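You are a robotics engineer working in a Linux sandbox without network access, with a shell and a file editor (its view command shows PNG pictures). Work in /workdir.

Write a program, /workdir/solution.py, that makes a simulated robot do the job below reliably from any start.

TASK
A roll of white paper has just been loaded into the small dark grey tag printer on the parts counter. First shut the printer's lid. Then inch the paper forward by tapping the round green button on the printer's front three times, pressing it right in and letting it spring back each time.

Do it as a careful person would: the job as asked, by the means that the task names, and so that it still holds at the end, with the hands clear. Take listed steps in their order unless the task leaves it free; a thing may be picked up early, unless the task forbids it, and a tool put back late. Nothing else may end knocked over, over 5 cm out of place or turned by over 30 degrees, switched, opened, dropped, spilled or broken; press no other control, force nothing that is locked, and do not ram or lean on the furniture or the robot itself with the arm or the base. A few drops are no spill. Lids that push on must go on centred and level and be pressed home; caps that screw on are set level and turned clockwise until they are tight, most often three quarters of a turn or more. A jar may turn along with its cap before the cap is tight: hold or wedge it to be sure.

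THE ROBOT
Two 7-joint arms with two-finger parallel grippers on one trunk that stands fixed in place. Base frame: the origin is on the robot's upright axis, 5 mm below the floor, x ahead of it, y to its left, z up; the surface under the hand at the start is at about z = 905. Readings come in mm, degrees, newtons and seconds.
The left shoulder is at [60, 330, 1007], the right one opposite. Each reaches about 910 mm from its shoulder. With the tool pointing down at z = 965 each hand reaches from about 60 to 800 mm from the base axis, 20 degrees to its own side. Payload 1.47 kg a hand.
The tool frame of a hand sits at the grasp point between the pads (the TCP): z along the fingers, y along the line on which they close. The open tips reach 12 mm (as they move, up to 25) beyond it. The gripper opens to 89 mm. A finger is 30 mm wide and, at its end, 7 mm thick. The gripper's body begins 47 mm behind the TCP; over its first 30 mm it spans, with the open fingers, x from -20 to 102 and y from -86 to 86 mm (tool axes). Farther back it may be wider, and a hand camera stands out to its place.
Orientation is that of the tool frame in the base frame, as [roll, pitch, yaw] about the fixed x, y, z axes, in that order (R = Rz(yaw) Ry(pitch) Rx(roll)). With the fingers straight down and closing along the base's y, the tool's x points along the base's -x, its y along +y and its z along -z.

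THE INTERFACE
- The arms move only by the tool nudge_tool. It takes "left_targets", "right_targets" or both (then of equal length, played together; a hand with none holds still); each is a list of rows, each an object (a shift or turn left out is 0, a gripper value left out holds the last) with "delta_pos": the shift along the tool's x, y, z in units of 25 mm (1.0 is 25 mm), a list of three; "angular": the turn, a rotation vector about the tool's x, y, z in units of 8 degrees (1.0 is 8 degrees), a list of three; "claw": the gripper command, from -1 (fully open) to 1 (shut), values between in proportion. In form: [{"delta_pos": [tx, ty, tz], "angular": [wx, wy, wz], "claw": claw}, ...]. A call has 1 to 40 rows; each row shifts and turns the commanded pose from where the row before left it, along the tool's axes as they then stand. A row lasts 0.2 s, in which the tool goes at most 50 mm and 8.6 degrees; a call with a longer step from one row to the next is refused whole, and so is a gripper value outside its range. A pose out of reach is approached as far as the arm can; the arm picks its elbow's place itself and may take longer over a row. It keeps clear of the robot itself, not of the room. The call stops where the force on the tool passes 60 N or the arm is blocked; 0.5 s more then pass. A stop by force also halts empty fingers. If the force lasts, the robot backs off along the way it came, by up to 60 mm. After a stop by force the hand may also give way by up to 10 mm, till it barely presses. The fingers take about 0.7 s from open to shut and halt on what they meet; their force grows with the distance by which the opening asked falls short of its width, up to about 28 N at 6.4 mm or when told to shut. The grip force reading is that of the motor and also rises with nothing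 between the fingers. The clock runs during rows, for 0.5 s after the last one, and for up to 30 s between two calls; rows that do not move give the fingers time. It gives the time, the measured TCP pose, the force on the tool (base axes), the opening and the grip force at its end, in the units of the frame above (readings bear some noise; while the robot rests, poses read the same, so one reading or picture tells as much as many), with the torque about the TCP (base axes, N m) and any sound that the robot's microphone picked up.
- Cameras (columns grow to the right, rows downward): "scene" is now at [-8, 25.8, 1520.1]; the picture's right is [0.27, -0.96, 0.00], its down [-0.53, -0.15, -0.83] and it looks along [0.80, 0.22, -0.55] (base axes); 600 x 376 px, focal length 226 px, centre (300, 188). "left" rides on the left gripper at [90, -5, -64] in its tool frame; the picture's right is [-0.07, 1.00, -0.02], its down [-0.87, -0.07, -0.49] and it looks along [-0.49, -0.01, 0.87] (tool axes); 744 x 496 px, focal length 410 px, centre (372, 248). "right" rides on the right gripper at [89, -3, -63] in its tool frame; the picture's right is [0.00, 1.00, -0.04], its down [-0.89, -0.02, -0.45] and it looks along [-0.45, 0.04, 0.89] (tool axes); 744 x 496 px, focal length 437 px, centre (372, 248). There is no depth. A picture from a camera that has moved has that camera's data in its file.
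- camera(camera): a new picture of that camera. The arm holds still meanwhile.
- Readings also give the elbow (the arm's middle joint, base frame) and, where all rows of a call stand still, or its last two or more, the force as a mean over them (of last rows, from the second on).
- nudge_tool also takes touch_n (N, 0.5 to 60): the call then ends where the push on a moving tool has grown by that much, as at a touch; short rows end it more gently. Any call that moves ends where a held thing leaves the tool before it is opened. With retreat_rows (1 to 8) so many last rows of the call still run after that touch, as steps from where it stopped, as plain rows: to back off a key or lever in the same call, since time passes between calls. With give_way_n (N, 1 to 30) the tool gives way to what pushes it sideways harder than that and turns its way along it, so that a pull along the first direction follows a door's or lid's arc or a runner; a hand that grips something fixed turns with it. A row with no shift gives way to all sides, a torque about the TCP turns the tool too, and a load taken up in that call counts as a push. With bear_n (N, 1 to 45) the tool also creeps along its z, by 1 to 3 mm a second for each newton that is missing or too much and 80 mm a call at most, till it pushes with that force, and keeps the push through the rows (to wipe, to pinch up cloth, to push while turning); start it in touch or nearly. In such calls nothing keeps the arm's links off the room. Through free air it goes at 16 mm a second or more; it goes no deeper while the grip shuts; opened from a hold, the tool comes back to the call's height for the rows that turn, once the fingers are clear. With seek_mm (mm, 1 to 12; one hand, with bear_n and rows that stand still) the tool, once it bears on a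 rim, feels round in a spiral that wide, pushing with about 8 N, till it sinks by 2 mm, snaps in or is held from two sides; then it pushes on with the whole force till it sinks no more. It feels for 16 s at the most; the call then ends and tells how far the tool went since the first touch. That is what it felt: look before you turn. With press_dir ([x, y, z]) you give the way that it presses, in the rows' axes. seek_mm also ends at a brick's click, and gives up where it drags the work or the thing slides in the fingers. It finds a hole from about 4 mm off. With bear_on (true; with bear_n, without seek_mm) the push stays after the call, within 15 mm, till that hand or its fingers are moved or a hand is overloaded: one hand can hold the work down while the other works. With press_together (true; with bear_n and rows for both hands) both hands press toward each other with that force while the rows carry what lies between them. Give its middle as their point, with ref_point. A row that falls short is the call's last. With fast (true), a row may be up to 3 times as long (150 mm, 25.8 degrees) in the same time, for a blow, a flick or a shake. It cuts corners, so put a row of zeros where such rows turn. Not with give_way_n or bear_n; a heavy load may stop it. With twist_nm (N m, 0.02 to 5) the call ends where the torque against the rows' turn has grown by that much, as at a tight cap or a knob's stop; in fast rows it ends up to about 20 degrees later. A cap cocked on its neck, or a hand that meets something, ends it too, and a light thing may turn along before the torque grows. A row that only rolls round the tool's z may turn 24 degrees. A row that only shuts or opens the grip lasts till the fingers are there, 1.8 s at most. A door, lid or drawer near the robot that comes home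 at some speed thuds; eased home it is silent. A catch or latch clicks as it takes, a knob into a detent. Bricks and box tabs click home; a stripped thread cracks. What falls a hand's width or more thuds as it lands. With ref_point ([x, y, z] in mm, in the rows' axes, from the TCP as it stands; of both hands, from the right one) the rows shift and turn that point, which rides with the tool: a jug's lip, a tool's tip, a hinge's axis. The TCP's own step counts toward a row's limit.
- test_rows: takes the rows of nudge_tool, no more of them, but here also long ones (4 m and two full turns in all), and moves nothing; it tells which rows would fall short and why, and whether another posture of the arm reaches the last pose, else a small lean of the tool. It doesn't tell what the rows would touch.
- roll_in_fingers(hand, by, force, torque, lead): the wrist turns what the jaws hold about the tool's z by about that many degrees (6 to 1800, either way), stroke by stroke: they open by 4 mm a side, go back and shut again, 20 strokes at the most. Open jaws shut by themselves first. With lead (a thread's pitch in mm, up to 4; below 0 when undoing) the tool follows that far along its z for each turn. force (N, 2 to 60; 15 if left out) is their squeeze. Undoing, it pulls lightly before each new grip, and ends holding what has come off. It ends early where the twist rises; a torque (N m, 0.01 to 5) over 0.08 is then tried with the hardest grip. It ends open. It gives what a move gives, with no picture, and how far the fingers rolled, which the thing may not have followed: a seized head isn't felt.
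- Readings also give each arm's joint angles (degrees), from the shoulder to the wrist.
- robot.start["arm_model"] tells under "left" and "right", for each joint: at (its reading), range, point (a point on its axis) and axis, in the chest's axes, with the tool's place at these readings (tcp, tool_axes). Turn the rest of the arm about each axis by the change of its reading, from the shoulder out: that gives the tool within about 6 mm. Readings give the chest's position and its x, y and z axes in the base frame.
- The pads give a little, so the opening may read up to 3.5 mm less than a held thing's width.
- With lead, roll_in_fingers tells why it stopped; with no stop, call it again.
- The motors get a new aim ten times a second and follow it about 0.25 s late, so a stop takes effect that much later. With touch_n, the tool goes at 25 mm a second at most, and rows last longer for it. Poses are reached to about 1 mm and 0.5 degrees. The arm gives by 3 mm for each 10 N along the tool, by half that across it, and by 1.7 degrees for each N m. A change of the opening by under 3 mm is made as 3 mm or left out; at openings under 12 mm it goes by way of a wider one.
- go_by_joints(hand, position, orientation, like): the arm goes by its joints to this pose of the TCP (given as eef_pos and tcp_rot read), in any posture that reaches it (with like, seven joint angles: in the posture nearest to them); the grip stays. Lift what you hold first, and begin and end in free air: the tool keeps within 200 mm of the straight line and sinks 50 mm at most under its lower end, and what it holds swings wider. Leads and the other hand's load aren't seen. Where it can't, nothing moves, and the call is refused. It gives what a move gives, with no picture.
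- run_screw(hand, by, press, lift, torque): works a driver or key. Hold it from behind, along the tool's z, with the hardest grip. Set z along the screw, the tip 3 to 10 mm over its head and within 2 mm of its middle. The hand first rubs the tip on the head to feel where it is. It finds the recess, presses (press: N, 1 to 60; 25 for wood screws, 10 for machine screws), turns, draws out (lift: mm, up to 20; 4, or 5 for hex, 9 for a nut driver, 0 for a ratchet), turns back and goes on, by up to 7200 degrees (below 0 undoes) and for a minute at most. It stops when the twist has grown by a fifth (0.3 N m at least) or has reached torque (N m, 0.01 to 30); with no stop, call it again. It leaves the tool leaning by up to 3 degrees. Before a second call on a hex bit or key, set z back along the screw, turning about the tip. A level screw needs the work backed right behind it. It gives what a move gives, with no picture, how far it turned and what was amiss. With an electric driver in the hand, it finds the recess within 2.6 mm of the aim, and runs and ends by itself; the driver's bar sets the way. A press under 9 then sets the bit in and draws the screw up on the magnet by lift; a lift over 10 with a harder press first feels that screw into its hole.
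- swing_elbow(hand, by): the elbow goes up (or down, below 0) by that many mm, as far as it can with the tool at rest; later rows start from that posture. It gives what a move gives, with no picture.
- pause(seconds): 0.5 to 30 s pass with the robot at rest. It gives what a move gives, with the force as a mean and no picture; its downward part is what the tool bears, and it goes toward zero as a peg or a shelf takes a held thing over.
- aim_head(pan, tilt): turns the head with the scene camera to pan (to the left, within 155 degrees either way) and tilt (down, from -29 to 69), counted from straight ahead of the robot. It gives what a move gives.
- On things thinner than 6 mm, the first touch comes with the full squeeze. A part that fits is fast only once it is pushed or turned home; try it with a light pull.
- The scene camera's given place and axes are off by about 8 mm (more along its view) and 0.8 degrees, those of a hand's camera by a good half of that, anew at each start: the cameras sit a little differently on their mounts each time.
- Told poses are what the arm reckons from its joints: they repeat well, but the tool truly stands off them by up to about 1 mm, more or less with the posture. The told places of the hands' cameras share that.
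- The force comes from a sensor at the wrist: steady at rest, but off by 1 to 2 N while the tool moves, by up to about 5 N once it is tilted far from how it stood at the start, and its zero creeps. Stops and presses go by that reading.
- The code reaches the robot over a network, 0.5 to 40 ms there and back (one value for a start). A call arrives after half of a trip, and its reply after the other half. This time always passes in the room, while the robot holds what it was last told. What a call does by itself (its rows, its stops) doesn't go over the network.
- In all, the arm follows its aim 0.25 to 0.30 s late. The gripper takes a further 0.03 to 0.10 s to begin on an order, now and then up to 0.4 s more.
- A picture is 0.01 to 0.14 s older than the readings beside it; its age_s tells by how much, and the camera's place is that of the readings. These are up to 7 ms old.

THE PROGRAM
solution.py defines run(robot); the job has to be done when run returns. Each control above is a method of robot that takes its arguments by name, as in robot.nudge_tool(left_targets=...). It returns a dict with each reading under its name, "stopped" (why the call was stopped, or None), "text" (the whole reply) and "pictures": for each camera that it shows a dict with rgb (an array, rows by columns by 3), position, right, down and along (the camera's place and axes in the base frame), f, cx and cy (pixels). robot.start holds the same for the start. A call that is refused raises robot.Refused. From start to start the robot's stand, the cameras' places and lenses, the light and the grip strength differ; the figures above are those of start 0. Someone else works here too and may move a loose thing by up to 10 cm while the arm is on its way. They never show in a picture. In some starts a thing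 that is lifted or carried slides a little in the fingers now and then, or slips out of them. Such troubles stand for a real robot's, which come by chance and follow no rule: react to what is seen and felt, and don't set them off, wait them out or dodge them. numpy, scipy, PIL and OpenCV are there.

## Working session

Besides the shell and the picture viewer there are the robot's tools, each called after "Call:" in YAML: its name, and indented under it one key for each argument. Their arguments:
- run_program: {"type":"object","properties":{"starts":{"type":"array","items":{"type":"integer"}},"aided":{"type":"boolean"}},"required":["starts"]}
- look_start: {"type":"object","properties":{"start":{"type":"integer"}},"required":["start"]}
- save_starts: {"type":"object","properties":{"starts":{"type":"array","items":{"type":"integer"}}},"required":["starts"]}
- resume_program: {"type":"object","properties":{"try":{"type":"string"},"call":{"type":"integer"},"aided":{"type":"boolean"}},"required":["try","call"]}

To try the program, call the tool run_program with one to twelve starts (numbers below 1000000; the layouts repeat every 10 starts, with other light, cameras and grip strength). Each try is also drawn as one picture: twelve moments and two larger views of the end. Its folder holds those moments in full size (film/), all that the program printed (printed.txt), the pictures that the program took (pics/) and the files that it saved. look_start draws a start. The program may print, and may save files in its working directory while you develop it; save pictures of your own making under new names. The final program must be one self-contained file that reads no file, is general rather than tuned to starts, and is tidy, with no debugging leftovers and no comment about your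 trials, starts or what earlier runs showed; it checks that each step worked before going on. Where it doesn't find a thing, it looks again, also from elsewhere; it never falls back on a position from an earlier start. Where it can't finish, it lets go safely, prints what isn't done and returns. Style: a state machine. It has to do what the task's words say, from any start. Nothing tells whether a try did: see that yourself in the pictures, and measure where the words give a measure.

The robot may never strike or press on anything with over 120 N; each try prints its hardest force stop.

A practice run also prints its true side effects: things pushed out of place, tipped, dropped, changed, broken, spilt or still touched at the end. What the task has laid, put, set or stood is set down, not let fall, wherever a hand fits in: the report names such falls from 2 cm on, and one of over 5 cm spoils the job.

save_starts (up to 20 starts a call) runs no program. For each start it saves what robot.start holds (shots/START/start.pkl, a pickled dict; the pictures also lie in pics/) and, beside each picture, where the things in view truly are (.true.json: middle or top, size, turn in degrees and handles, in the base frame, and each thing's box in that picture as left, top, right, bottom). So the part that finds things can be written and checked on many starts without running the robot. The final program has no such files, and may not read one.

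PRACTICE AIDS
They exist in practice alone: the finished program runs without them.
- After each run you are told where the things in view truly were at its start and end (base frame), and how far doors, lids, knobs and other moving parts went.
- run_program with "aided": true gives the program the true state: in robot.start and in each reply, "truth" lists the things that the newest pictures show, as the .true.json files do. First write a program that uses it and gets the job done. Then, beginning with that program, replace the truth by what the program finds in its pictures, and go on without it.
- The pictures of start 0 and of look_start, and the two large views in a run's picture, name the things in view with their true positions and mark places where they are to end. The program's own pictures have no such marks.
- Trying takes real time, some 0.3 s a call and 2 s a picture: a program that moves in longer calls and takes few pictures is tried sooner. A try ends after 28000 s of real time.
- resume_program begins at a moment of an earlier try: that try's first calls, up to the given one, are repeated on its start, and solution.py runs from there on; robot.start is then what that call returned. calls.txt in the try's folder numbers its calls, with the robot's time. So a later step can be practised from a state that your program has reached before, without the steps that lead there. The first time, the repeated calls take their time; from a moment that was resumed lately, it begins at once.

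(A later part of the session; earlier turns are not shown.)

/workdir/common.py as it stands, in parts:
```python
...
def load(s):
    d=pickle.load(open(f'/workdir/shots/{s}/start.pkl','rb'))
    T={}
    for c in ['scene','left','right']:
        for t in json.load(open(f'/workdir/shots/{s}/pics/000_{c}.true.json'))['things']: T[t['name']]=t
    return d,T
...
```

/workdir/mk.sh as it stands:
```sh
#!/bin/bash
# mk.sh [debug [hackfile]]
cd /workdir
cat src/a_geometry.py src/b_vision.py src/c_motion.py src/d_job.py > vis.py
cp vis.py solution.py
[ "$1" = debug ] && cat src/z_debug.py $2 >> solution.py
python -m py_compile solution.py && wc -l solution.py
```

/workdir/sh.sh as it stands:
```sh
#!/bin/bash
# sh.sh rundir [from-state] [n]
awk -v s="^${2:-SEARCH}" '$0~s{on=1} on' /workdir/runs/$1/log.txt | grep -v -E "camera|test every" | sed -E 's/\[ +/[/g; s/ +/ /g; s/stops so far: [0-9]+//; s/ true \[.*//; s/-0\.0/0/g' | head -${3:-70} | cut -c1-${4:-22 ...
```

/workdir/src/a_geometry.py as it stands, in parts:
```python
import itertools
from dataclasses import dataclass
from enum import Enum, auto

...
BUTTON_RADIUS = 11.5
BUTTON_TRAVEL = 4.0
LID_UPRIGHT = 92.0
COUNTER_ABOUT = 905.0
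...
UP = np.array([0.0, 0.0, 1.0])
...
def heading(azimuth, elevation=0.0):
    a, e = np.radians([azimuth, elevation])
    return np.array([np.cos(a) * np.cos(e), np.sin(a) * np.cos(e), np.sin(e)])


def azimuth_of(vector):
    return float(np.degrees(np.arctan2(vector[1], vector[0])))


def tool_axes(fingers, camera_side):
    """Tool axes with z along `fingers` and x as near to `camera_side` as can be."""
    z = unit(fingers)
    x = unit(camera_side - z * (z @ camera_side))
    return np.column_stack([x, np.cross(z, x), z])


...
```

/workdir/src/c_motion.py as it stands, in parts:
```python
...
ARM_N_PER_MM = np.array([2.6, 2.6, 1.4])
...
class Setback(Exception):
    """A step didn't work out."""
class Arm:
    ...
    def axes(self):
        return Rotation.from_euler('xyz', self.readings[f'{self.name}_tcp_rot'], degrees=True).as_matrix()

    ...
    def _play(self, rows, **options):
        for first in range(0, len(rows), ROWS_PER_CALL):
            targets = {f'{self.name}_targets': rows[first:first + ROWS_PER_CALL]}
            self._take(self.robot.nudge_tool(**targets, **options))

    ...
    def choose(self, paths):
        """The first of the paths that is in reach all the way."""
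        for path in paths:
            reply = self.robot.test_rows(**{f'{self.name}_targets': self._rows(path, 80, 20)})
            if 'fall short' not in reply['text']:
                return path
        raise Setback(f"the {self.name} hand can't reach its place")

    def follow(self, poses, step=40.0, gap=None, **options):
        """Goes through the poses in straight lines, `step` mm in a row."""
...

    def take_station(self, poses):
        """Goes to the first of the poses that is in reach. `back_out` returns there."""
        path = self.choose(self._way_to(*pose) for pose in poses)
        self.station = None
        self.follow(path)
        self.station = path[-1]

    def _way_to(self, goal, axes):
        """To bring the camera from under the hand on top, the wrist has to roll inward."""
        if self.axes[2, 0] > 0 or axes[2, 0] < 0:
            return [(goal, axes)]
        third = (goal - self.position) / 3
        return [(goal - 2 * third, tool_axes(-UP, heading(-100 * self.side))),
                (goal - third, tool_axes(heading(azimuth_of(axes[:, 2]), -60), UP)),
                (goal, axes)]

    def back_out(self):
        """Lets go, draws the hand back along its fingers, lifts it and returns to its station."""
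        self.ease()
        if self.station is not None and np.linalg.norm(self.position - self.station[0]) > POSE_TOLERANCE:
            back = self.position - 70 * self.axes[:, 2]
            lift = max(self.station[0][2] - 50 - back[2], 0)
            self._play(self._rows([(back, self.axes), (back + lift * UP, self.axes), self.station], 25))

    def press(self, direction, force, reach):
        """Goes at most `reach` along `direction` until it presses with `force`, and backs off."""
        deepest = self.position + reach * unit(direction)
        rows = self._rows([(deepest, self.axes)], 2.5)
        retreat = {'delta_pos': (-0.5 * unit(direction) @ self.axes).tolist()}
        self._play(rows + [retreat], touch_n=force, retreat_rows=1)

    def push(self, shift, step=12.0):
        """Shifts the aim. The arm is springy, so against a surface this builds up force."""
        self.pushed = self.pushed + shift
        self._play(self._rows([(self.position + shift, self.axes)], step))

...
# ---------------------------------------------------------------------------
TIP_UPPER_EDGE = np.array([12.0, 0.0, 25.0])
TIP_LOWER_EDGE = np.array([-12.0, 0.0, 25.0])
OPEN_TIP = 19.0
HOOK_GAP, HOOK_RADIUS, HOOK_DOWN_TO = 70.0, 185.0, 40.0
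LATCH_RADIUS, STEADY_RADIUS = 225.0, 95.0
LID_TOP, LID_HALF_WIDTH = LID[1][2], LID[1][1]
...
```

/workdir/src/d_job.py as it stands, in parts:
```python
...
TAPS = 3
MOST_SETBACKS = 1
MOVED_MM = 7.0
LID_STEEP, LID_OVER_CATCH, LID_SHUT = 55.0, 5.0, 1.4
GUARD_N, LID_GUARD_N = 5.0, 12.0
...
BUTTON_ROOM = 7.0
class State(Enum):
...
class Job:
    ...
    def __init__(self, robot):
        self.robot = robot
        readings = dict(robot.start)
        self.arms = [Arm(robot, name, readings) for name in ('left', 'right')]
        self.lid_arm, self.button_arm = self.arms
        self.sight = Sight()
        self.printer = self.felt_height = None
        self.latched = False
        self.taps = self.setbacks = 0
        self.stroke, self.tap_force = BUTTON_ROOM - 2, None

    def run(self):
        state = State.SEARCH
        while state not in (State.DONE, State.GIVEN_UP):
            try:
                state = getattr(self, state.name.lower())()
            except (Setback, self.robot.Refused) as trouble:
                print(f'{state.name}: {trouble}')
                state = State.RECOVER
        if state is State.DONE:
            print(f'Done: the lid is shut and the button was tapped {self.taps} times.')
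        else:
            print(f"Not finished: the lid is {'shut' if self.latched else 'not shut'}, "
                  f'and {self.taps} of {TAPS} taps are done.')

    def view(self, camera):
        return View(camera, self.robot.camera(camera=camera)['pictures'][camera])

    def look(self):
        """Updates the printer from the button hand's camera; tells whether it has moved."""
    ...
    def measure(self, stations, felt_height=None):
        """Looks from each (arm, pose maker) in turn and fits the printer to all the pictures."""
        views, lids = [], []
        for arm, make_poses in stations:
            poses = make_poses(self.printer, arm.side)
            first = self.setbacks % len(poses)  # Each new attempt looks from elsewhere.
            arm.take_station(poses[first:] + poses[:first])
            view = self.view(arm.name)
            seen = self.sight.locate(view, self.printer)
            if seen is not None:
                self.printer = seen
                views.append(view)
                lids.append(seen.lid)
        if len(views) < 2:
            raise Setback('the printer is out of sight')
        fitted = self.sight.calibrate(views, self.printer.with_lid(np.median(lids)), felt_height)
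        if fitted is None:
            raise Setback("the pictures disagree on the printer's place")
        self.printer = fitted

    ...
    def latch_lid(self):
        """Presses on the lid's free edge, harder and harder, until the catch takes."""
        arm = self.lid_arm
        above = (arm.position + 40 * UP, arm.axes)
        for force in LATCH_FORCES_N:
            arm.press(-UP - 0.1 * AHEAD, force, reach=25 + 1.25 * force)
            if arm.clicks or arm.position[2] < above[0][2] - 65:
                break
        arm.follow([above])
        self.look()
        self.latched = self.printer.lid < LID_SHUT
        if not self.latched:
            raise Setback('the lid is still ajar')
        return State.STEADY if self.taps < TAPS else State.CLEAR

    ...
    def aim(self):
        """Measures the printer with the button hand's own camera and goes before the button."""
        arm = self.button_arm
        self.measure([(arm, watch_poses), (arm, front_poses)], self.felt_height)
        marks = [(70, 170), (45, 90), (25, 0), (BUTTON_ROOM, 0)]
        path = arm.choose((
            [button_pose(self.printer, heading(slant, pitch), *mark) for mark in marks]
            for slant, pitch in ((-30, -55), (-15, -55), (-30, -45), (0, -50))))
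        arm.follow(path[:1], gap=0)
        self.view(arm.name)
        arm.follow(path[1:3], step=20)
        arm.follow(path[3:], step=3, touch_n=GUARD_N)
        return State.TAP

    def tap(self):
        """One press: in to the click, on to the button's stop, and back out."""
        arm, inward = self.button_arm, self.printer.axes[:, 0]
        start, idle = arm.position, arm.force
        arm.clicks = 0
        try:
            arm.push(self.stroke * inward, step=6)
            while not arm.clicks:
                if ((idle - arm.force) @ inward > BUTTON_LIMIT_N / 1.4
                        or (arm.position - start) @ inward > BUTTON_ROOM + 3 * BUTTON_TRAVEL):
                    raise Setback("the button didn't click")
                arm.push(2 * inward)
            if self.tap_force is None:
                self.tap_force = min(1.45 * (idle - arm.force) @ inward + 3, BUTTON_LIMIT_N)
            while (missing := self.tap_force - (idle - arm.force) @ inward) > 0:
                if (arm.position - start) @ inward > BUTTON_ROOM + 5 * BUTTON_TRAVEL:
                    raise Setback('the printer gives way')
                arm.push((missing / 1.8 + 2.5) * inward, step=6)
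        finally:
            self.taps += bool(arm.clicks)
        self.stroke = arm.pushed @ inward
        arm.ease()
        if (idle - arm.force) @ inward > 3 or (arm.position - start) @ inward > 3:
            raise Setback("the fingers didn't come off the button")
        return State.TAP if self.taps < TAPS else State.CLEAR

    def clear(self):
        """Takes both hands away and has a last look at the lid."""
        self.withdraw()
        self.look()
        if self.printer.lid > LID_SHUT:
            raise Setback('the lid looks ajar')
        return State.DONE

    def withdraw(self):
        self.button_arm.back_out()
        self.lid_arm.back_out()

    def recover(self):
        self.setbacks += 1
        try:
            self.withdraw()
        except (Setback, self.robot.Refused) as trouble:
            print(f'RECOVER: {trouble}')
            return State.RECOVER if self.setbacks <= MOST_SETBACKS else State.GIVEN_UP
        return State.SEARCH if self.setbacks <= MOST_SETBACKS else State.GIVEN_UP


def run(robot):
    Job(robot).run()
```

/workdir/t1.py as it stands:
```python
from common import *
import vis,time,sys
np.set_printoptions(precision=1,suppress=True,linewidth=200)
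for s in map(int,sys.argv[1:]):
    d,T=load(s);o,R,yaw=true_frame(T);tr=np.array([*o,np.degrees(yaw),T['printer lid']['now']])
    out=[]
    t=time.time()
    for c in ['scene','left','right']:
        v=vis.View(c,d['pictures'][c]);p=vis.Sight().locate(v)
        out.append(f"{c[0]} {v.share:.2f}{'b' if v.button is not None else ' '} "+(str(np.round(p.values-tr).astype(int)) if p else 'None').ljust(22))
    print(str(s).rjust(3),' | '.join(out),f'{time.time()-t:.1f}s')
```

```bash
cd /workdir && python - <<'EOF'
import re
p='src/c_motion.py'; s=open(p).read()
old=s[s.index("    def take_station"):s.index("    def back_out")]
new='''    def take_station(self, poses):
        """Goes to the first of the poses that is in reach. `back_out` returns there."""
        path = self.choose(way for pose in poses for way in self._ways_to(*pose))
        self.station = None
        self.follow(path)
        self.station = path[-1]

    def _ways_to(self, goal, axes):
        """To bring the camera from under the hand on top, the wrist has to roll inward."""
        if self.axes[2, 0] > 0 or axes[2, 0] < 0:
            return [[(goal, axes)]]
        back = (self.position - goal) * [1, 1, 0]
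        return [[(goal + first * back, tool_axes(-UP, heading(-100 * self.side))),
                 (goal + second * back, tool_axes(heading(azimuth_of(axes[:, 2]), -60), UP)),
                 (goal, axes)] for first, second in ((0.7, 0.35), (1.0, 0.6))]

'''
s=s.replace(old,new)
s=s.replace('''        self._play(rows + [retreat], touch_n=force, retreat_rows=1)
''','''        with suppress(Setback):  # The jolt of something that gives way may stop the arm.
            self._play(rows + [retreat], touch_n=force, retreat_rows=1)
''')
s=s.replace("TIP_UPPER_EDGE = np.array([12.0, 0.0, 25.0])","TIP_UPPER_EDGE = np.array([14.5, 0.0, 25.0])")
s=s.replace("TIP_LOWER_EDGE = np.array([-12.0, 0.0, 25.0])","TIP_LOWER_EDGE = np.array([-14.5, 0.0, 25.0])")
s=s.replace("LATCH_RADIUS, STEADY_RADIUS = 225.0, 95.0","LATCH_RADIUS, STEADY_RADIUS = 226.0, 95.0")
open(p,'w').write(s)

p='src/a_geometry.py'; s=open(p).read()
s=s.replace("import itertools\n","import itertools\nfrom contextlib import suppress\n")
s=s.replace("BUTTON_TRAVEL = 4.0\n","BUTTON_TRAVEL, BUTTON_CLICKS_AT = 4.0, 2.4\n")
open(p,'w').write(s)

p='src/d_job.py'; s=open(p).read()
s=s.replace("MOST_SETBACKS = 1","MOST_SETBACKS = 6")
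old=s[s.index("        if state is State.DONE:"):s.index("    def view(")]
new='''        self.report()

    def report(self):
        if not self.latched:
            print("Not done: the printer's lid isn't shut.")
        if self.taps < TAPS:
            print(f'Not done: {TAPS - self.taps} of the {TAPS} taps on the green button.')
        elif self.latched:
            print(f'Done: the lid is shut and the button was tapped {self.taps} times.')

'''
s=s.replace(old,new)
s=s.replace('''        self.stroke, self.tap_force = BUTTON_ROOM - 2, None

    def run''','''        self.stroke = self.tap_force = None

    def run''')
old=s[s.index("        arm.follow([above])"):s.index("        return State.STEADY if self.taps < TAPS else State.CLEAR")]
new='''        self.latched = arm.clicks > 0
        arm.follow([above])
        self.look()
        if self.printer.lid > LID_SHUT:
            raise Setback('the lid looks ajar')
        self.latched = True
'''
s=s.replace(old,new)
s=s.replace('''        self.view(arm.name)
        arm.follow(path[1:3], step=20)
        arm.follow(path[3:], step=3, touch_n=GUARD_N)
''','''        arm.follow(path[1:3], step=20)
        arm.follow(path[3:], step=3, touch_n=GUARD_N)
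        self.stroke, self.tap_force = BUTTON_ROOM, None
''')
s=s.replace("arm.push((missing / 1.8 + 2.5) * inward, step=6)","arm.push((missing / ARM_N_PER_MM[0] + BUTTON_TRAVEL - BUTTON_CLICKS_AT) * inward, step=6)")
old=s[s.index("    def clear("):s.index("def run(robot)")]
new='''    def clear(self):
        """Takes both hands away and has a last look at the lid."""
        self.button_arm.back_out()
        self.lid_arm.back_out()
        self.look()
        if self.printer.lid > LID_SHUT:
            raise Setback('the lid looks ajar')
        return State.DONE

    def recover(self):
        """Takes both hands away, so that the job can go on from a fresh look."""
        self.setbacks += 1
        following = State.SEARCH
        for arm in (self.button_arm, self.lid_arm):
            try:
                arm.back_out()
            except (Setback, self.robot.Refused) as trouble:
                print(f'{State.RECOVER.name}: {trouble}')
                following = State.RECOVER
        return following if self.setbacks <= MOST_SETBACKS else State.GIVEN_UP


'''
s=s.replace(old,new)
open(p,'w').write(s)
EOF
./mk.sh debug; python t1.py $(seq 20 39)
```

```text
902 solution.py
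 20 s 0.80b [13  7 -4 -1  1]       | l 0.77b [11 -3 -3  1 -4]       | r 0.78b [ 5  5  7 -1 -3]       0.8s
 21 s 0.83b [18  2  6  0 -1]       | l 0.79b [12 -3  2  1  5]       | r 0.84b [ 6 -2  1  0  4]       0.8s
 22 s 0.00  None                   | l 0.84b [ 6  7 -3  1 -2]       | r 0.00  None                   0.2s
 23 s 0.72b [ 4 -4 -6  0  0]       | l 0.88b [-6 -6  7  0  3]       | r 0.32  None                   0.9s
 24 s 0.80b [8 1 2 0 1]            | l 0.81b [ -2  -4   0   0 -56]  | r 0.72b [ -1   7   2   1 -75]  0.5s
 25 s 0.85b [1 6 1 0 1]            | l 0.75b [18  5 -3  0 -4]       | r 0.80b [ 6  7 -4  0 -5]       0.7s
 26 s 0.80b [ 4 -2  1  0  0]       | l 0.76b [ 8 -1 -3  0 -3]       | r 0.56b [ 1  9  1  1 49]       0.7s
 27 s 0.73b [14 -8  6  0  0]       | l 0.80b [15 -5  2  1 -5]       | r 0.83b [11  4  2  0 -4]       0.6s
 28 s 0.89b [-11  -6   0  -1   0]  | l 0.72b [12  2  8  0 -6]       | r 0.71b [ 29  10 -18   0  -3]  0.6s
 29 s 0.85b [ 3  2 -3 -1 -1]       | l 0.86b [  4  -4  -4   0 -72]  | r 0.81b [ 9 -2 -4  0 -3]       0.6s
 30 s 0.78b [-2 -5  0  0  0]       | l 0.71b [12  8 11  0 -8]       | r 0.56b [ -3   0  -2   0 -80]  1.0s
 31 s 0.80b [19 15  2  0  0]       | l 0.78b [11 -6  5  0 -3]       | r 0.80b [13  7  4  0 -1]       0.7s
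 32 s 0.69b [ 6 -8  7  0  2]       | l 0.77b [ 8  5 -3  1 18]       | r 0.70b [ 0  3 -1  0 -3]       0.6s
 33 s 0.80b [13  6 -6  0  1]       | l 0.72b [11 -2 -1  0 -7]       | r 0.17  None                   0.8s
 34 s 0.71b [-1 -3  0  0  2]       | l 0.74b [ 5 -2  1 -2 -7]       | r 0.73b [ 9  0  1  0 -1]       0.6s
 35 s 0.89b [22 -2 -2 -1  1]       | l 0.70b [ 2 -9  3  0 -6]       | r 0.72b [13  0 -5  0  0]       0.6s
 36 s 0.81b [8 4 6 0 0]            | l 0.82b [ 14 -15  -2   0   3]  | r 0.63b [ -5  -2  12   0 -76]  0.8s
 37 s 0.72b [20 10  1  0  0]       | l 0.70b [  2   1   1   0 -71]  | r 0.75b [15 -3 -4  0 -3]       1.1s
 38 s 0.84b [ 5 -7 -2  0 -1]       | l 0.76b [ 9 -6 -7 -2 -3]       | r 0.42  None                   0.6s
 39 s 0.84b [ 23 -12  -5   0   2]  | l 0.68b [18 -6 -6 -1 20]       | r 0.84b [14  0  4  0 -3]       0.7s
```

Call:
run_program:
  starts: [20,21,22,23,24]
  aided: true

```text
start 20: the program ran to its end; ended at 116 s after 72 calls; force stops 0; side effects: none; picture: runs/016_start20/film.png
truly, at the start (base frame, mm): printer lid middle [771.0, 32.0, 1134.0], turned to 95.0 degrees (shut 0.0, open 95.0); print button middle [530.0, -7.0, 982.0], slid to -0.0 (shut 0.0, open 4.0); delivered oil filter middle [356.0, -141.0, 960.0], turned -90.0 degrees; brake cleaner can cap middle [600.0, -145.0, 1096.0], turned 173.0 degrees; scale pan middle [595.0, -371.0, 962.0], slid to -0.0 (shut 0.0, open 3.0); core scale middle [595.0, -371.0, 930.0], turned -93.0 degrees; brake cleaner can middle [600.0, -145.0, 1003.0], turned 173.0 degrees; delivered brake pads box middle [341.0, 91.0, 945.0], turned -101.0 degrees
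truly, at the end (base frame, mm): printer lid middle [649.0, 38.0, 1023.0], turned to -0.0 degrees (shut 0.0, open 95.0); print button middle [530.0, -7.0, 982.0], slid to -0.0 (shut 0.0, open 4.0); brake cleaner can cap middle [600.0, -145.0, 1096.0], turned 173.0 degrees; delivered oil filter middle [356.0, -141.0, 960.0], turned -90.0 degrees; delivered brake pads box middle [341.0, 91.0, 945.0], turned -101.0 degrees; brake cleaner can middle [600.0, -145.0, 1003.0], turned 173.0 degrees; tag printer middle [591.0, 41.0, 960.0], turned -93.0 degrees; roll of tag paper middle [656.0, 38.0, 953.0], turned -93.0 degrees; tag printer's cord middle [733.0, -58.0, 921.0]; scale pan middle [595.0, -371.0, 962.0], slid to -0.0 (shut 0.0, open 3.0)
truly, parts that move: printer lid turns from 0 (shut) to 95 (open) degrees: 95 at the start, -0 to 95 on the way, -0 at the end; print button slides from 0 (shut) to 4 (open) mm: -0 at the start, -0 to 4 on the way, -0 at the end; scale pan slides from 0 (shut) to 3 (open) mm: -0 at the start, -0 to -0 on the way, -0 at the end
cal None
SURVEY: the pictures disagree on the printer's place
cal [-0.5 -2.1 -2.9  0.1 -0.5]
cal [-1.3 -1.   0.8  0.   0.3]
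Done: the lid is shut and the button was tapped 3 times.

start 21: the program ran to its end; ended at 90 s after 59 calls; force stops 0; side effects: none; picture: runs/016_start21/film.png
truly, at the start (base frame, mm): printer lid middle [779.0, 66.0, 1121.0], turned to 88.5 degrees (shut 0.0, open 95.0); print button middle [554.0, 10.0, 968.0], slid to -0.0 (shut 0.0, open 4.0); delivered oil filter middle [341.0, -100.0, 946.0], turned -45.0 degrees; delivered brake pads box middle [343.0, 75.0, 929.0], turned -87.0 degrees
truly, at the end (base frame, mm): printer lid middle [669.0, 63.0, 1009.0], turned to -0.0 degrees (shut 0.0, open 95.0); print button middle [554.0, 10.0, 968.0], slid to -0.0 (shut 0.0, open 4.0); delivered brake pads box middle [343.0, 75.0, 929.0], turned -87.0 degrees; delivered oil filter middle [341.0, -100.0, 946.0], turned -45.0 degrees; tag printer middle [612.0, 62.0, 946.0], turned -88.0 degrees; roll of tag paper middle [677.0, 64.0, 938.0], turned -88.0 degrees; tag printer's cord middle [761.0, -26.0, 907.0]; scale pan middle [614.0, -310.0, 948.0], slid to -0.0 (shut 0.0, open 3.0)
truly, parts that move: printer lid turns from 0 (shut) to 95 (open) degrees: 88.5 at the start, -0 to 88.5 on the way, -0 at the end; print button slides from 0 (shut) to 4 (open) mm: -0 at the start, -0 to 4 on the way, -0 at the end; scale pan slides from 0 (shut) to 3 (open) mm: -0 at the start, -0 to -0 on the way, -0 at the end
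cal [ 1.3 -0.6 -0.2  0.3 -0.2]
cal [-3.  -0.8  0.7  0.4  0.3]
Done: the lid is shut and the button was tapped 3 times.

start 22: the program ran to its end; ended at 106 s after 62 calls; force stops 0; side effects: none; picture: runs/016_start22/film.png
truly, at the start (base frame, mm): printer lid middle [875.0, 195.0, 1124.0], turned to 95.0 degrees (shut 0.0, open 95.0); print button middle [762.0, -22.0, 972.0], slid to -0.0 (shut 0.0, open 4.0); delivered brake pads box middle [548.0, -98.0, 933.0], turned -63.0 degrees
truly, at the end (base frame, mm): printer lid middle [797.0, 100.0, 1013.0], turned to -0.0 degrees (shut 0.0, open 95.0); print button middle [762.0, -22.0, 972.0], slid to -0.0 (shut 0.0, open 4.0); oil filter middle [727.0, -182.0, 950.0], turned 97.0 degrees; delivered brake pads box middle [548.0, -98.0, 933.0], turned -63.0 degrees; delivered oil filter middle [770.0, -316.0, 950.0], turned -55.0 degrees; tag printer middle [761.0, 55.0, 950.0], turned -39.0 degrees; roll of tag paper middle [802.0, 106.0, 942.0], turned -39.0 degrees; scale pan middle [1033.0, -166.0, 952.0], slid to -0.0 (shut 0.0, open 3.0); tag printer's cord middle [924.0, 111.0, 911.0]
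truly, parts that move: printer lid turns from 0 (shut) to 95 (open) degrees: 95 at the start, -0 to 95 on the way, -0 at the end; print button slides from 0 (shut) to 4 (open) mm: -0 at the start, -0 to 4 on the way, -0 at the end; scale pan slides from 0 (shut) to 3 (open) mm: -0 at the start, -0 to -0 on the way, -0 at the end
cal [ 0.   0.4 -4.3 -0.1 -0.3]
cal [0.4 1.6 0.6 0.4 0.4]
Done: the lid is shut and the button was tapped 3 times.

start 23: the program ran to its end; ended at 93 s after 59 calls; force stops 0; side effects: none; picture: runs/016_start23/film.png
truly, at the start (base frame, mm): printer lid middle [827.0, 90.0, 1139.0], turned to 88.9 degrees (shut 0.0, open 95.0); print button middle [605.0, 20.0, 987.0], slid to -0.0 (shut 0.0, open 4.0); delivered oil filter middle [433.0, -134.0, 964.0], turned -51.0 degrees; delivered brake pads box middle [392.0, 48.0, 947.0], turned -72.0 degrees; scale pan middle [679.0, -273.0, 967.0], slid to -0.0 (shut 0.0, open 3.0)
truly, at the end (base frame, mm): printer lid middle [717.0, 80.0, 1027.0], turned to -0.0 degrees (shut 0.0, open 95.0); print button middle [605.0, 20.0, 987.0], slid to -0.0 (shut 0.0, open 4.0); delivered brake pads box middle [392.0, 48.0, 947.0], turned -72.0 degrees; delivered oil filter middle [433.0, -134.0, 964.0], turned -51.0 degrees; tag printer middle [659.0, 75.0, 964.0], turned -85.0 degrees; roll of tag paper middle [724.0, 81.0, 957.0], turned -85.0 degrees; scale pan middle [679.0, -273.0, 967.0], slid to -0.0 (shut 0.0, open 3.0); tag printer's cord middle [813.0, -3.0, 926.0]
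truly, parts that move: printer lid turns from 0 (shut) to 95 (open) degrees: 88.9 at the start, -0 to 88.9 on the way, -0 at the end; print button slides from 0 (shut) to 4 (open) mm: -0 at the start, -0 to 4 on the way, -0 at the end; scale pan slides from 0 (shut) to 3 (open) mm: -0 at the start, -0 to -0 on the way, -0 at the end
cal [-1.8  2.5  0.5 -0.  -0.7]
cal [-1.5 -0.4  0.5  0.4  0.4]
Done: the lid is shut and the button was tapped 3 times.

start 24: the program ran to its end; ended at 92 s after 61 calls; force stops 0; side effects: none; picture: runs/016_start24/film.png
truly, at the start (base frame, mm): printer lid middle [838.0, 95.0, 1130.0], turned to 87.8 degrees (shut 0.0, open 95.0); print button middle [616.0, 33.0, 978.0], slid to -0.0 (shut 0.0, open 4.0); penetrant can cap middle [571.0, -99.0, 1091.0], turned 10.0 degrees; delivered oil filter middle [442.0, -174.0, 955.0], turned -95.0 degrees; delivered brake pads box middle [391.0, 124.0, 939.0], turned -97.0 degrees
truly, at the end (base frame, mm): printer lid middle [730.0, 89.0, 1018.0], turned to -0.0 degrees (shut 0.0, open 95.0); print button middle [616.0, 33.0, 978.0], slid to -0.0 (shut 0.0, open 4.0); penetrant can cap middle [571.0, -99.0, 1091.0], turned 10.0 degrees; penetrant can middle [571.0, -99.0, 998.0], turned 10.0 degrees; delivered brake pads box middle [391.0, 124.0, 939.0], turned -97.0 degrees; delivered oil filter middle [442.0, -174.0, 955.0], turned -95.0 degrees; tag printer middle [672.0, 86.0, 955.0], turned -87.0 degrees; roll of tag paper middle [737.0, 89.0, 948.0], turned -87.0 degrees; tag printer's cord middle [823.0, 2.0, 917.0]
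truly, parts that move: printer lid turns from 0 (shut) to 95 (open) degrees: 87.8 at the start, -0 to 87.8 on the way, -0 at the end; print button slides from 0 (shut) to 4 (open) mm: -0 at the start, -0 to 4 on the way, -0 at the end; scale pan slides from 0 (shut) to 3 (open) mm: -0 at the start, -0 to -0 on the way, -0 at the end
cal [-2.   1.9  1.   0.3  0.2]
cal [-1.5 -0.2 -0.3  0.2  0.4]
Done: the lid is shut and the button was tapped 3 times.
```

```bash
cd /workdir && ./sh.sh 016_start20 SEARCH 32 190 | sed 's/, the hardest at 60 N//'; for s in 20 21 22 23 24; do echo == $s; ./sh.sh 016_start$s TAP 40 190 | grep -v -E "^(TAP|CLEAR)" | grep " nu r" | sed -E 's/J \[[^]]*\]//; s/ lid 0//' | head -14 | awk '{printf "%s\n",$0}' | grep -v "btn 0 $"; done
```

```text
SEARCH
 locate 0.80 btn True [13.6 7.5 -4.1 -1.3 0.8] 0.2s
SURVEY
 go l 2.1 tcp [-188.3 148.9 401.1] F [-0.1 -0.5 0.4] Fo [0 0 0] J [30, -31, 0, 94, -7, 95, -121] lid 95.0 btn 0
 go r 8.2 tcp [-169.5 -252.1 400.4] F [0.7 0.4 0.1] Fo [0 0 0] J [30, -31, -1, 95, -7, 95, -121] lid 95.0 btn 0
 nu r 10.5 tcp [-178.9 -267.5 395.5] F [0.8 0.4 0.1] Fo [0 0 0] J [69, -50, -21, 106, -21, 88, -175] lid 95.0 btn 0
 locate 0.70 btn False [9. 14.2 -15.6 -0.9 -96.9] 0.8s
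 nu l 13.2 tcp [-202. 36.2 313.9] F [0.2 -0.5 0.6] Fo [1 0 0] J [40, -40, 10, 123, -20, 68, -135] lid 95.0 btn 0
 locate 0.65 btn True [15.2 -8.4 -7.4 -0.2 -98.8] 0.5s
 nu l 19.1 tcp [-12.1 232.5 333. ] F [0.8 -1.4 0.9] Fo [1 1 0] J [13, -20, -25, 116, 61, 66, -89] lid 95.0 btn 0
 locate 0.72 btn False [0.9 -3.2 -2.7 0.4 0.8] 0.6s
 calibrate [0.66, 0.51, 0.54] None felt (None,) [0. 0. 0. 0. 0. 0.] [0. 0. 0. 0. 0. 0.]
RECOVER
SEARCH
 locate 0.81 btn True [12.6 7.9 -4.7 -1.3 0.9] 0.1s
SURVEY
 go l 22.1 tcp [-188.4 147.9 400.6] F [-0.1 -0.5 0.4] Fo [1 1 0] J [29, -31, 0, 94, -7, 95, -121] lid 95.0 btn 0
 go r 23.9 tcp [-169.4 -251.8 400.7] F [0.7 0.8 0.2] Fo [0 0 0] J [29, -31, 0, 94, -7, 96, -121] lid 95.0 btn 0
 nu r 26.3 tcp [-209.6 -231.2 374.8] F [1.2 0.3 0. ] Fo [0 -1 0] J [57, -49, -11, 114, -15, 83, -169] lid 95.0 btn 0
 locate 0.85 btn True [-0.3 -3.5 0.8 -0.3 -0.7] 0.1s
 nu l 28.5 tcp [-197.7 82.6 330.6] F [0.8 -1.1 0.6] Fo [1 1 0] J [44, -47, 0, 126, -17, 67, -153] lid 95.0 btn 0
 locate 0.73 btn True [4.7 -2.9 0. 0.6 -1. ] 0.1s
 nu l 34.8 tcp [-76.6 207.1 339.5] F [0.7 -1.4 0.2] Fo [1 1 0] J [17, -42, -17, 134, 50, 46, -72] lid 95.0 btn 0
 locate 0.72 btn True [4.9 -1.9 -9.6 0.3 -0.1] 0.2s
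 calibrate [0.84, 0.73, 0.64] [-0.5 -2.1 -2.9 0.1 -0.5] felt (None,) [0.1 0.4 -0.5 2.6 -1.7 -4.7] [-0.2 -0.1 0.7 -1.2 -2.4 1.8]
 locate 0.85 btn True [-0.7 -1.8 -2.9 0.1 -0.8] 0.1s
HOOK_LID
 nu l 38.1 tcp [169.9 134.4 321. ] F [1. -1.4 1.1] Fo [1 1 0] J [28, 15, -34, 88, 87, 62, -99] lid 95.0 btn 0
 locate 0.85 btn True [-0.4 -1.7 -2.9 0.1 -0.9] 0.1s
 nu l 42.8 tcp [223.3 59.3 294.1] F [0.5 -1.7 1.3] Fo [1 1 0] J [29, 27, -30, 76, 92, 57, -97] lid 95.0 btn 0
 nu l 51.8 tcp [62.6 75.1 208. ] F [0.9 -1.4 1.1] Fo [1 1 0] J [40, -4, -27, 116, 59, 40, -141] lid 37.4 btn 0
 nu l 53.8 tcp [34.9 124.9 263.3] F [0.8 -1.4 0.6] Fo [1 1 0] J [41, -14, -32, 116, 47, 46, -133] lid 37.4 btn 0
== 20
 nu r 97.9 tcp [-39.8 -46.6 92. ] F [0.2 0.3 0.5] Fo [11 -2 32]  btn 0
 nu r 98.6 tcp [-38.4 -46.4 92.4] F [-0.4 0.3 0.7] Fo [10 -2 32]  btn 1.0
 nu r 99.4 tcp [-37.3 -46.3 91.7] F [-0.4 0.6 0.7] Fo [11 -2 32]  btn 2.5 heard: click
 nu r 100.2 tcp [-35.6 -44.5 92. ] F [-3.4 -0.5 1.5] Fo [11 -2 32]  btn 4.0
 nu r 101.0 tcp [-35.3 -44.4 92.1] F [-8.8 -0.8 3.2] Fo [11 -2 32]  btn 4.0
 nu r 101.9 tcp [-46.8 -46.8 92. ] F [0.3 0.6 0.7] Fo [11 -2 32]  btn 0
 nu r 103.1 tcp [-34.9 -44.4 91.7] F [-8.8 -1.5 2.6] Fo [11 -2 32]  btn 4.0 heard: click
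 nu r 104.1 tcp [-46.6 -46.8 91.7] F [0.6 0.5 0.9] Fo [10 -2 32]  btn 0
 nu r 105.2 tcp [-35.1 -44.8 91.5] F [-8.5 -1.6 3.5] Fo [11 -2 32]  btn 4.0 heard: click
 nu r 106.2 tcp [-47. -46.8 91.6] F [-0. 0.5 0.6] Fo [10 -2 32]  btn 0
 nu r 110.0 tcp [-131.7 -83. 287.1] F [1.5 0.8 0.2] Fo [10 -2 32]  btn 0
== 21
 nu r 72.4 tcp [-41.7 -46.2 92.1] F [1.6 -0. -0.6] Fo [8 0 32]  btn 0
 nu r 73.2 tcp [-39.5 -46.3 92.4] F [1.8 0.1 -0.4] Fo [8 0 32]  btn 0
 nu r 74.8 tcp [-37.2 -46.1 92.2] F [-0.4 -0.3 0.7] Fo [8 0 32]  btn 1.9
 nu r 75.5 tcp [-36.2 -45.6 92.2] F [-1.1 -0.3 0.2] Fo [8 0 32]  btn 3.4 heard: click
 nu r 76.2 tcp [-35. -45.7 92.2] F [-5.6 -1.4 1. ] Fo [9 0 31]  btn 4.0
 nu r 77.2 tcp [-47.5 -46.9 91.9] F [2. -0.2 -0.6] Fo [8 0 32]  btn 0
 nu r 78.3 tcp [-34.7 -45.9 91.9] F [-7. -3.3 0.8] Fo [8 0 32]  btn 4.0 heard: click
 nu r 79.3 tcp [-47.5 -46.8 91.9] F [1.9 -0. -0.5] Fo [8 0 31]  btn 0
 nu r 80.4 tcp [-35.1 -45.8 91.6] F [-6.1 -2.4 0.6] Fo [8 0 32]  btn 4.0 heard: click
 nu r 81.3 tcp [-47.5 -46.9 91.9] F [1.7 0.1 -0.5] Fo [8 0 32]  btn 0
 nu r 84.1 tcp [-148.3 -43.1 289.1] F [2.7 -0.6 -0.4] Fo [8 0 31]  btn 0
== 22
 nu r 89.8 tcp [-38. -45.3 92.8] F [-2.5 -1. -0.7] Fo [7 1 30]  btn 0.3
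 nu r 90.5 tcp [-36.4 -45.7 92.6] F [-4.7 -0.6 -0.6] Fo [7 1 30]  btn 2.1
 nu r 91.3 tcp [-34.8 -45.3 92.9] F [-6. 0.2 -0.8] Fo [7 1 30]  btn 3.6 heard: click
 nu r 92.0 tcp [-34.4 -44.3 93. ] F [-13.5 3.2 0.5] Fo [7 1 30]  btn 4.0
 nu r 92.9 tcp [-44.3 -44.7 93.2] F [-0.9 -1. -1.1] Fo [7 1 30]  btn 0
 nu r 94.1 tcp [-34.4 -44.5 93.1] F [-12.2 3.4 1.5] Fo [7 1 30]  btn 4.0 heard: click
 nu r 95.2 tcp [-45. -45.4 92.7] F [-0.9 -0.9 -0.9] Fo [7 1 31]  btn 0
 nu r 96.3 tcp [-34.4 -44.3 92.9] F [-10.4 2.4 0.5] Fo [7 1 30]  btn 4.0 heard: click
 nu r 97.0 tcp [-34.2 -44.4 93. ] F [-16.3 4.8 1.3] Fo [7 0 30]  btn 4.0
 nu r 98.0 tcp [-44.5 -45. 92.1] F [-0.9 -0.9 -1.1] Fo [7 1 30]  btn 0
 nu r 100.8 tcp [-151.4 -39.4 286.5] F [-1.7 -1. -1.1] Fo [7 2 30]  btn 0
== 23
 nu r 75.1 tcp [-40.5 -45. 91.8] F [-0.2 0.6 -0.2] Fo [9 -1 30]  btn 0
 nu r 76.6 tcp [-39.2 -45.3 91.9] F [-2.3 0.8 1.2] Fo [10 -1 30]  btn 0.0
 nu r 77.4 tcp [-37.7 -46. 92.1] F [-4.2 -0. 2. ] Fo [9 -1 31]  btn 1.7
 nu r 78.1 tcp [-36.5 -45.7 92.1] F [-5.3 -0.2 2.4] Fo [10 -1 30]  btn 2.9 heard: click
 nu r 78.9 tcp [-35. -45.3 92.1] F [-11. -1.8 3.2] Fo [10 -1 30]  btn 4.0
 nu r 80.6 tcp [-47.4 -45. 91.7] F [-0.3 0.5 -0.1] Fo [9 0 30]  btn 0
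 nu r 81.8 tcp [-35. -44.9 92.2] F [-10.5 -2.9 1. ] Fo [10 -1 30]  btn 4.0 heard: click
 nu r 82.7 tcp [-47.7 -44.7 92. ] F [0. 0.4 -0.4] Fo [9 -1 30]  btn 0
 nu r 83.9 tcp [-34.8 -44.6 91.9] F [-10.5 -2.8 0.6] Fo [10 -1 30]  btn 4.0 heard: click
 nu r 84.8 tcp [-46.9 -46. 91.7] F [-0.1 0.1 -0.8] Fo [9 0 30]  btn 0
 nu r 87.7 tcp [-151.9 -37.2 290.5] F [-0.4 0.4 -0.3] Fo [9 0 30]  btn 0
== 24
 nu r 75.3 tcp [-41.3 -45.5 90.6] F [0. 0. -0.6] Fo [8 0 31]  btn 0
 nu r 76.0 tcp [-39.4 -45.9 89.9] F [-1.5 -0.4 -0.7] Fo [8 0 31]  btn 0.1
 nu r 76.7 tcp [-38.1 -45.2 89.8] F [-3.4 -1. -0.4] Fo [8 0 31]  btn 1.6
 nu r 77.4 tcp [-36.7 -44.8 89.5] F [-4.5 -1.5 -0.1] Fo [8 0 31]  btn 2.9 heard: click
 nu r 78.2 tcp [-35.2 -44.6 89.8] F [-9.6 -3.6 0.6] Fo [8 0 31]  btn 4.0
 nu r 79.1 tcp [-47.9 -45.3 90. ] F [0.3 0.2 -0.5] Fo [8 0 31]  btn 0
 nu r 80.2 tcp [-35.3 -43.8 90.5] F [-8. -1.6 0.8] Fo [9 0 31]  btn 4.0 heard: click
 nu r 80.9 tcp [-35.1 -43.7 90.5] F [-14.1 -3.9 2.6] Fo [9 0 31]  btn 4.0
 nu r 81.8 tcp [-48.2 -46.3 89.9] F [0.1 -0. -0.7] Fo [8 0 31]  btn 0
 nu r 83.1 tcp [-35.1 -44.4 90.6] F [-14.2 -3.9 2.8] Fo [9 0 31]  btn 4.0 heard: click
 nu r 84.2 tcp [-48.1 -46.2 89.6] F [-0.2 0.2 -0.7] Fo [8 0 31]  btn 0
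 nu r 86.9 tcp [-150.5 -37.4 289.7] F [0.1 0.2 -1.2] Fo [8 0 31]  btn 0
```

View /workdir/runs/016_start24/film.png

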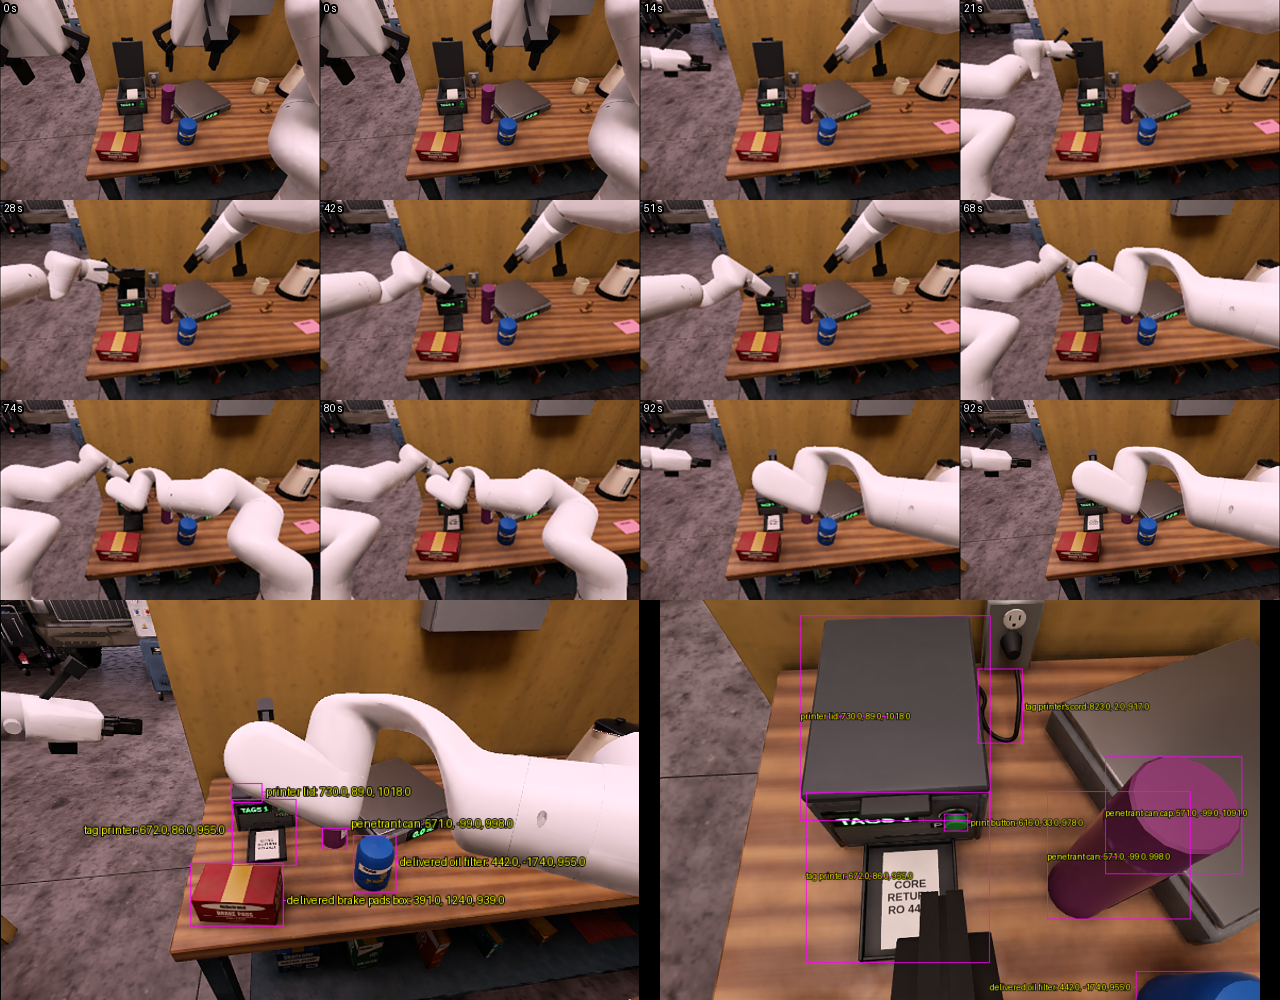

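```bash
cd /workdir && python - <<'EOF'
import cv2,numpy as np,glob,pickle
ims=[]
for d in ['016_start20','016_start21','016_start22','016_start23','016_start24','015_start7']:
    f=sorted(glob.glob(f'runs/{d}/v*_right.pkl'))[-1]
    im=pickle.load(open(f,'rb'))['pic']['rgb'][100:480,120:560,::-1].copy()
    cv2.putText(im,d,(5,20),0,0.6,(0,255,255),2); ims.append(im)
cv2.imwrite('mine/ends.png',np.vstack([np.hstack(ims[:3]),np.hstack(ims[3:])]))
EOF
ls runs | head -40 | tr '\n' ' '
```

```text
002_start5 003_start0 004_start2 004_start9 005_start0 005_start1 005_start12 005_start15 005_start19 005_start3 005_start4 005_start6 005_start7 005_start8 007_start12 007_start7 008_start12 008_start26 008_start7 009_start7 010_start26 011_start12 011_start26 011_start7 012_start12 012_start7 013_start12 014_start12 015_start12 015_start7 016_start20 016_start21 016_start22 016_start23 016_start24 
```

View /workdir/mine/ends.png

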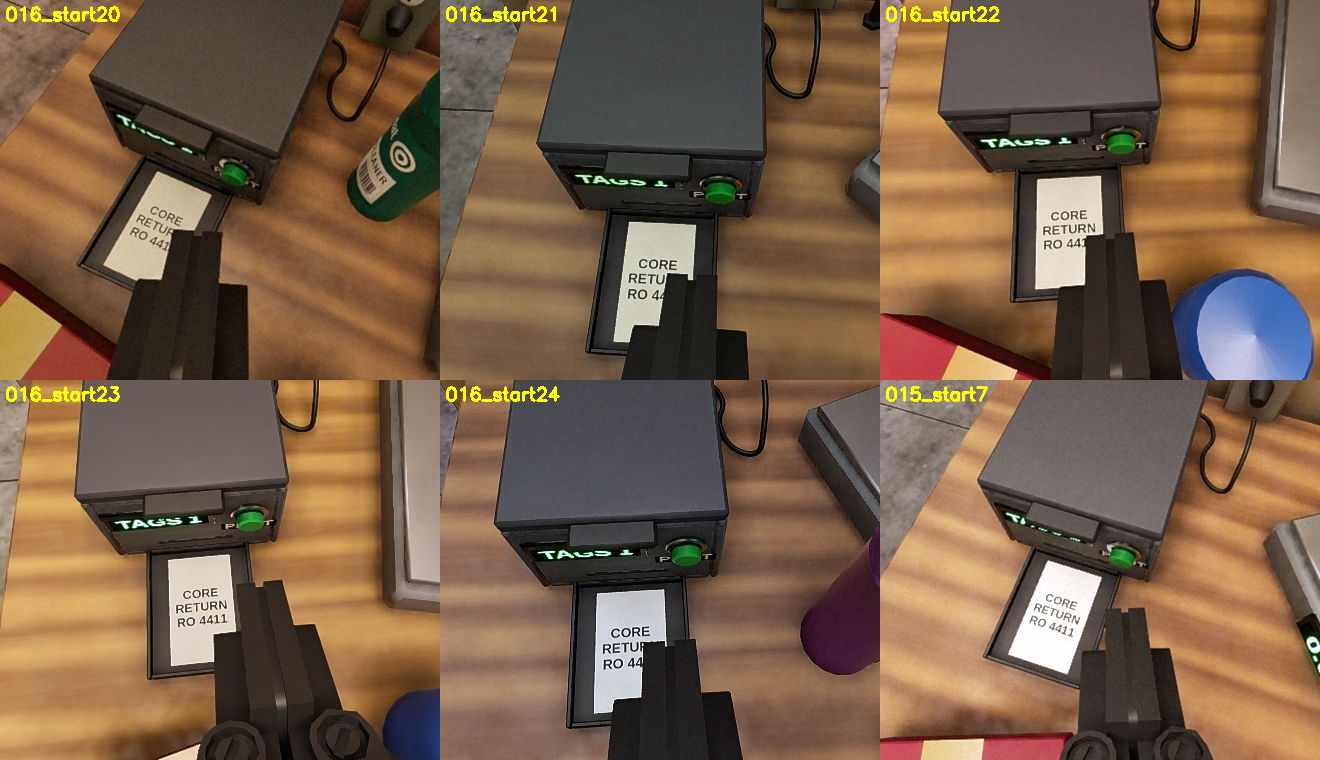

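```bash
cd /workdir && cat > src/h_slow.py <<'EOF'

def HACK(job, spy):
    f = job.tap
    def tap():
        if job.taps == 0: job.view('right')
        s = f()
        job.view('right')
        spy.pause(seconds=15)
        job.view('right')
        return s
    job.tap = tap
EOF
./mk.sh debug src/h_slow.py
```

```text
913 solution.py
```

Call:
run_program:
  starts: [25]
  aided: true

```text
start 25: the program ran to its end; ended at 138 s after 69 calls; force stops 0; side effects: none; picture: runs/017_start25/film.png
truly, at the start (base frame, mm): printer lid middle [827.0, 52.0, 1125.0], turned to 89.0 degrees (shut 0.0, open 95.0); print button middle [598.0, 6.0, 973.0], slid to -0.0 (shut 0.0, open 4.0); delivered oil filter middle [387.0, -193.0, 950.0], turned -52.0 degrees; delivered brake pads box middle [368.0, 118.0, 935.0], turned -85.0 degrees
truly, at the end (base frame, mm): printer lid middle [716.0, 54.0, 1013.0], turned to -0.0 degrees (shut 0.0, open 95.0); print button middle [598.0, 6.0, 973.0], slid to -0.0 (shut 0.0, open 4.0); delivered brake pads box middle [368.0, 118.0, 935.0], turned -85.0 degrees; delivered oil filter middle [387.0, -193.0, 950.0], turned -52.0 degrees; tag printer middle [658.0, 55.0, 950.0], turned -91.0 degrees; roll of tag paper middle [723.0, 54.0, 943.0], turned -91.0 degrees; scale pan middle [674.0, -273.0, 953.0], slid to -0.0 (shut 0.0, open 3.0); tag printer's cord middle [803.0, -39.0, 912.0]; core scale middle [674.0, -273.0, 920.0], turned -90.0 degrees
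truly, parts that move: printer lid turns from 0 (shut) to 95 (open) degrees: 89 at the start, -0 to 89 on the way, -0 at the end; print button slides from 0 (shut) to 4 (open) mm: -0 at the start, -0 to 4 on the way, -0 at the end; scale pan slides from 0 (shut) to 3 (open) mm: -0 at the start, -0 to -0 on the way, -0 at the end
cal [ 2.8 -0.4 -1.8 -0.1 -0.3]
cal [-0.8 -1.   0.2  0.1  0.4]
Done: the lid is shut and the button was tapped 3 times.
```

```bash
cd /workdir && python - <<'EOF'
import cv2,numpy as np,glob,pickle
ims=[]
for f in sorted(glob.glob(f'runs/017_start25/v*_right.pkl'))[-8:]:
    im=cv2.resize(pickle.load(open(f,'rb'))['pic']['rgb'][:,:520,::-1],None,fx=.62,fy=.62,interpolation=cv2.INTER_AREA)
    cv2.putText(im,f[-13:],(5,20),0,0.6,(0,255,255),2); ims.append(im)
cv2.imwrite('mine/ends2.png',np.vstack([np.hstack(ims[:4]),np.hstack(ims[4:])]))
EOF
```

```text
(no output)
```

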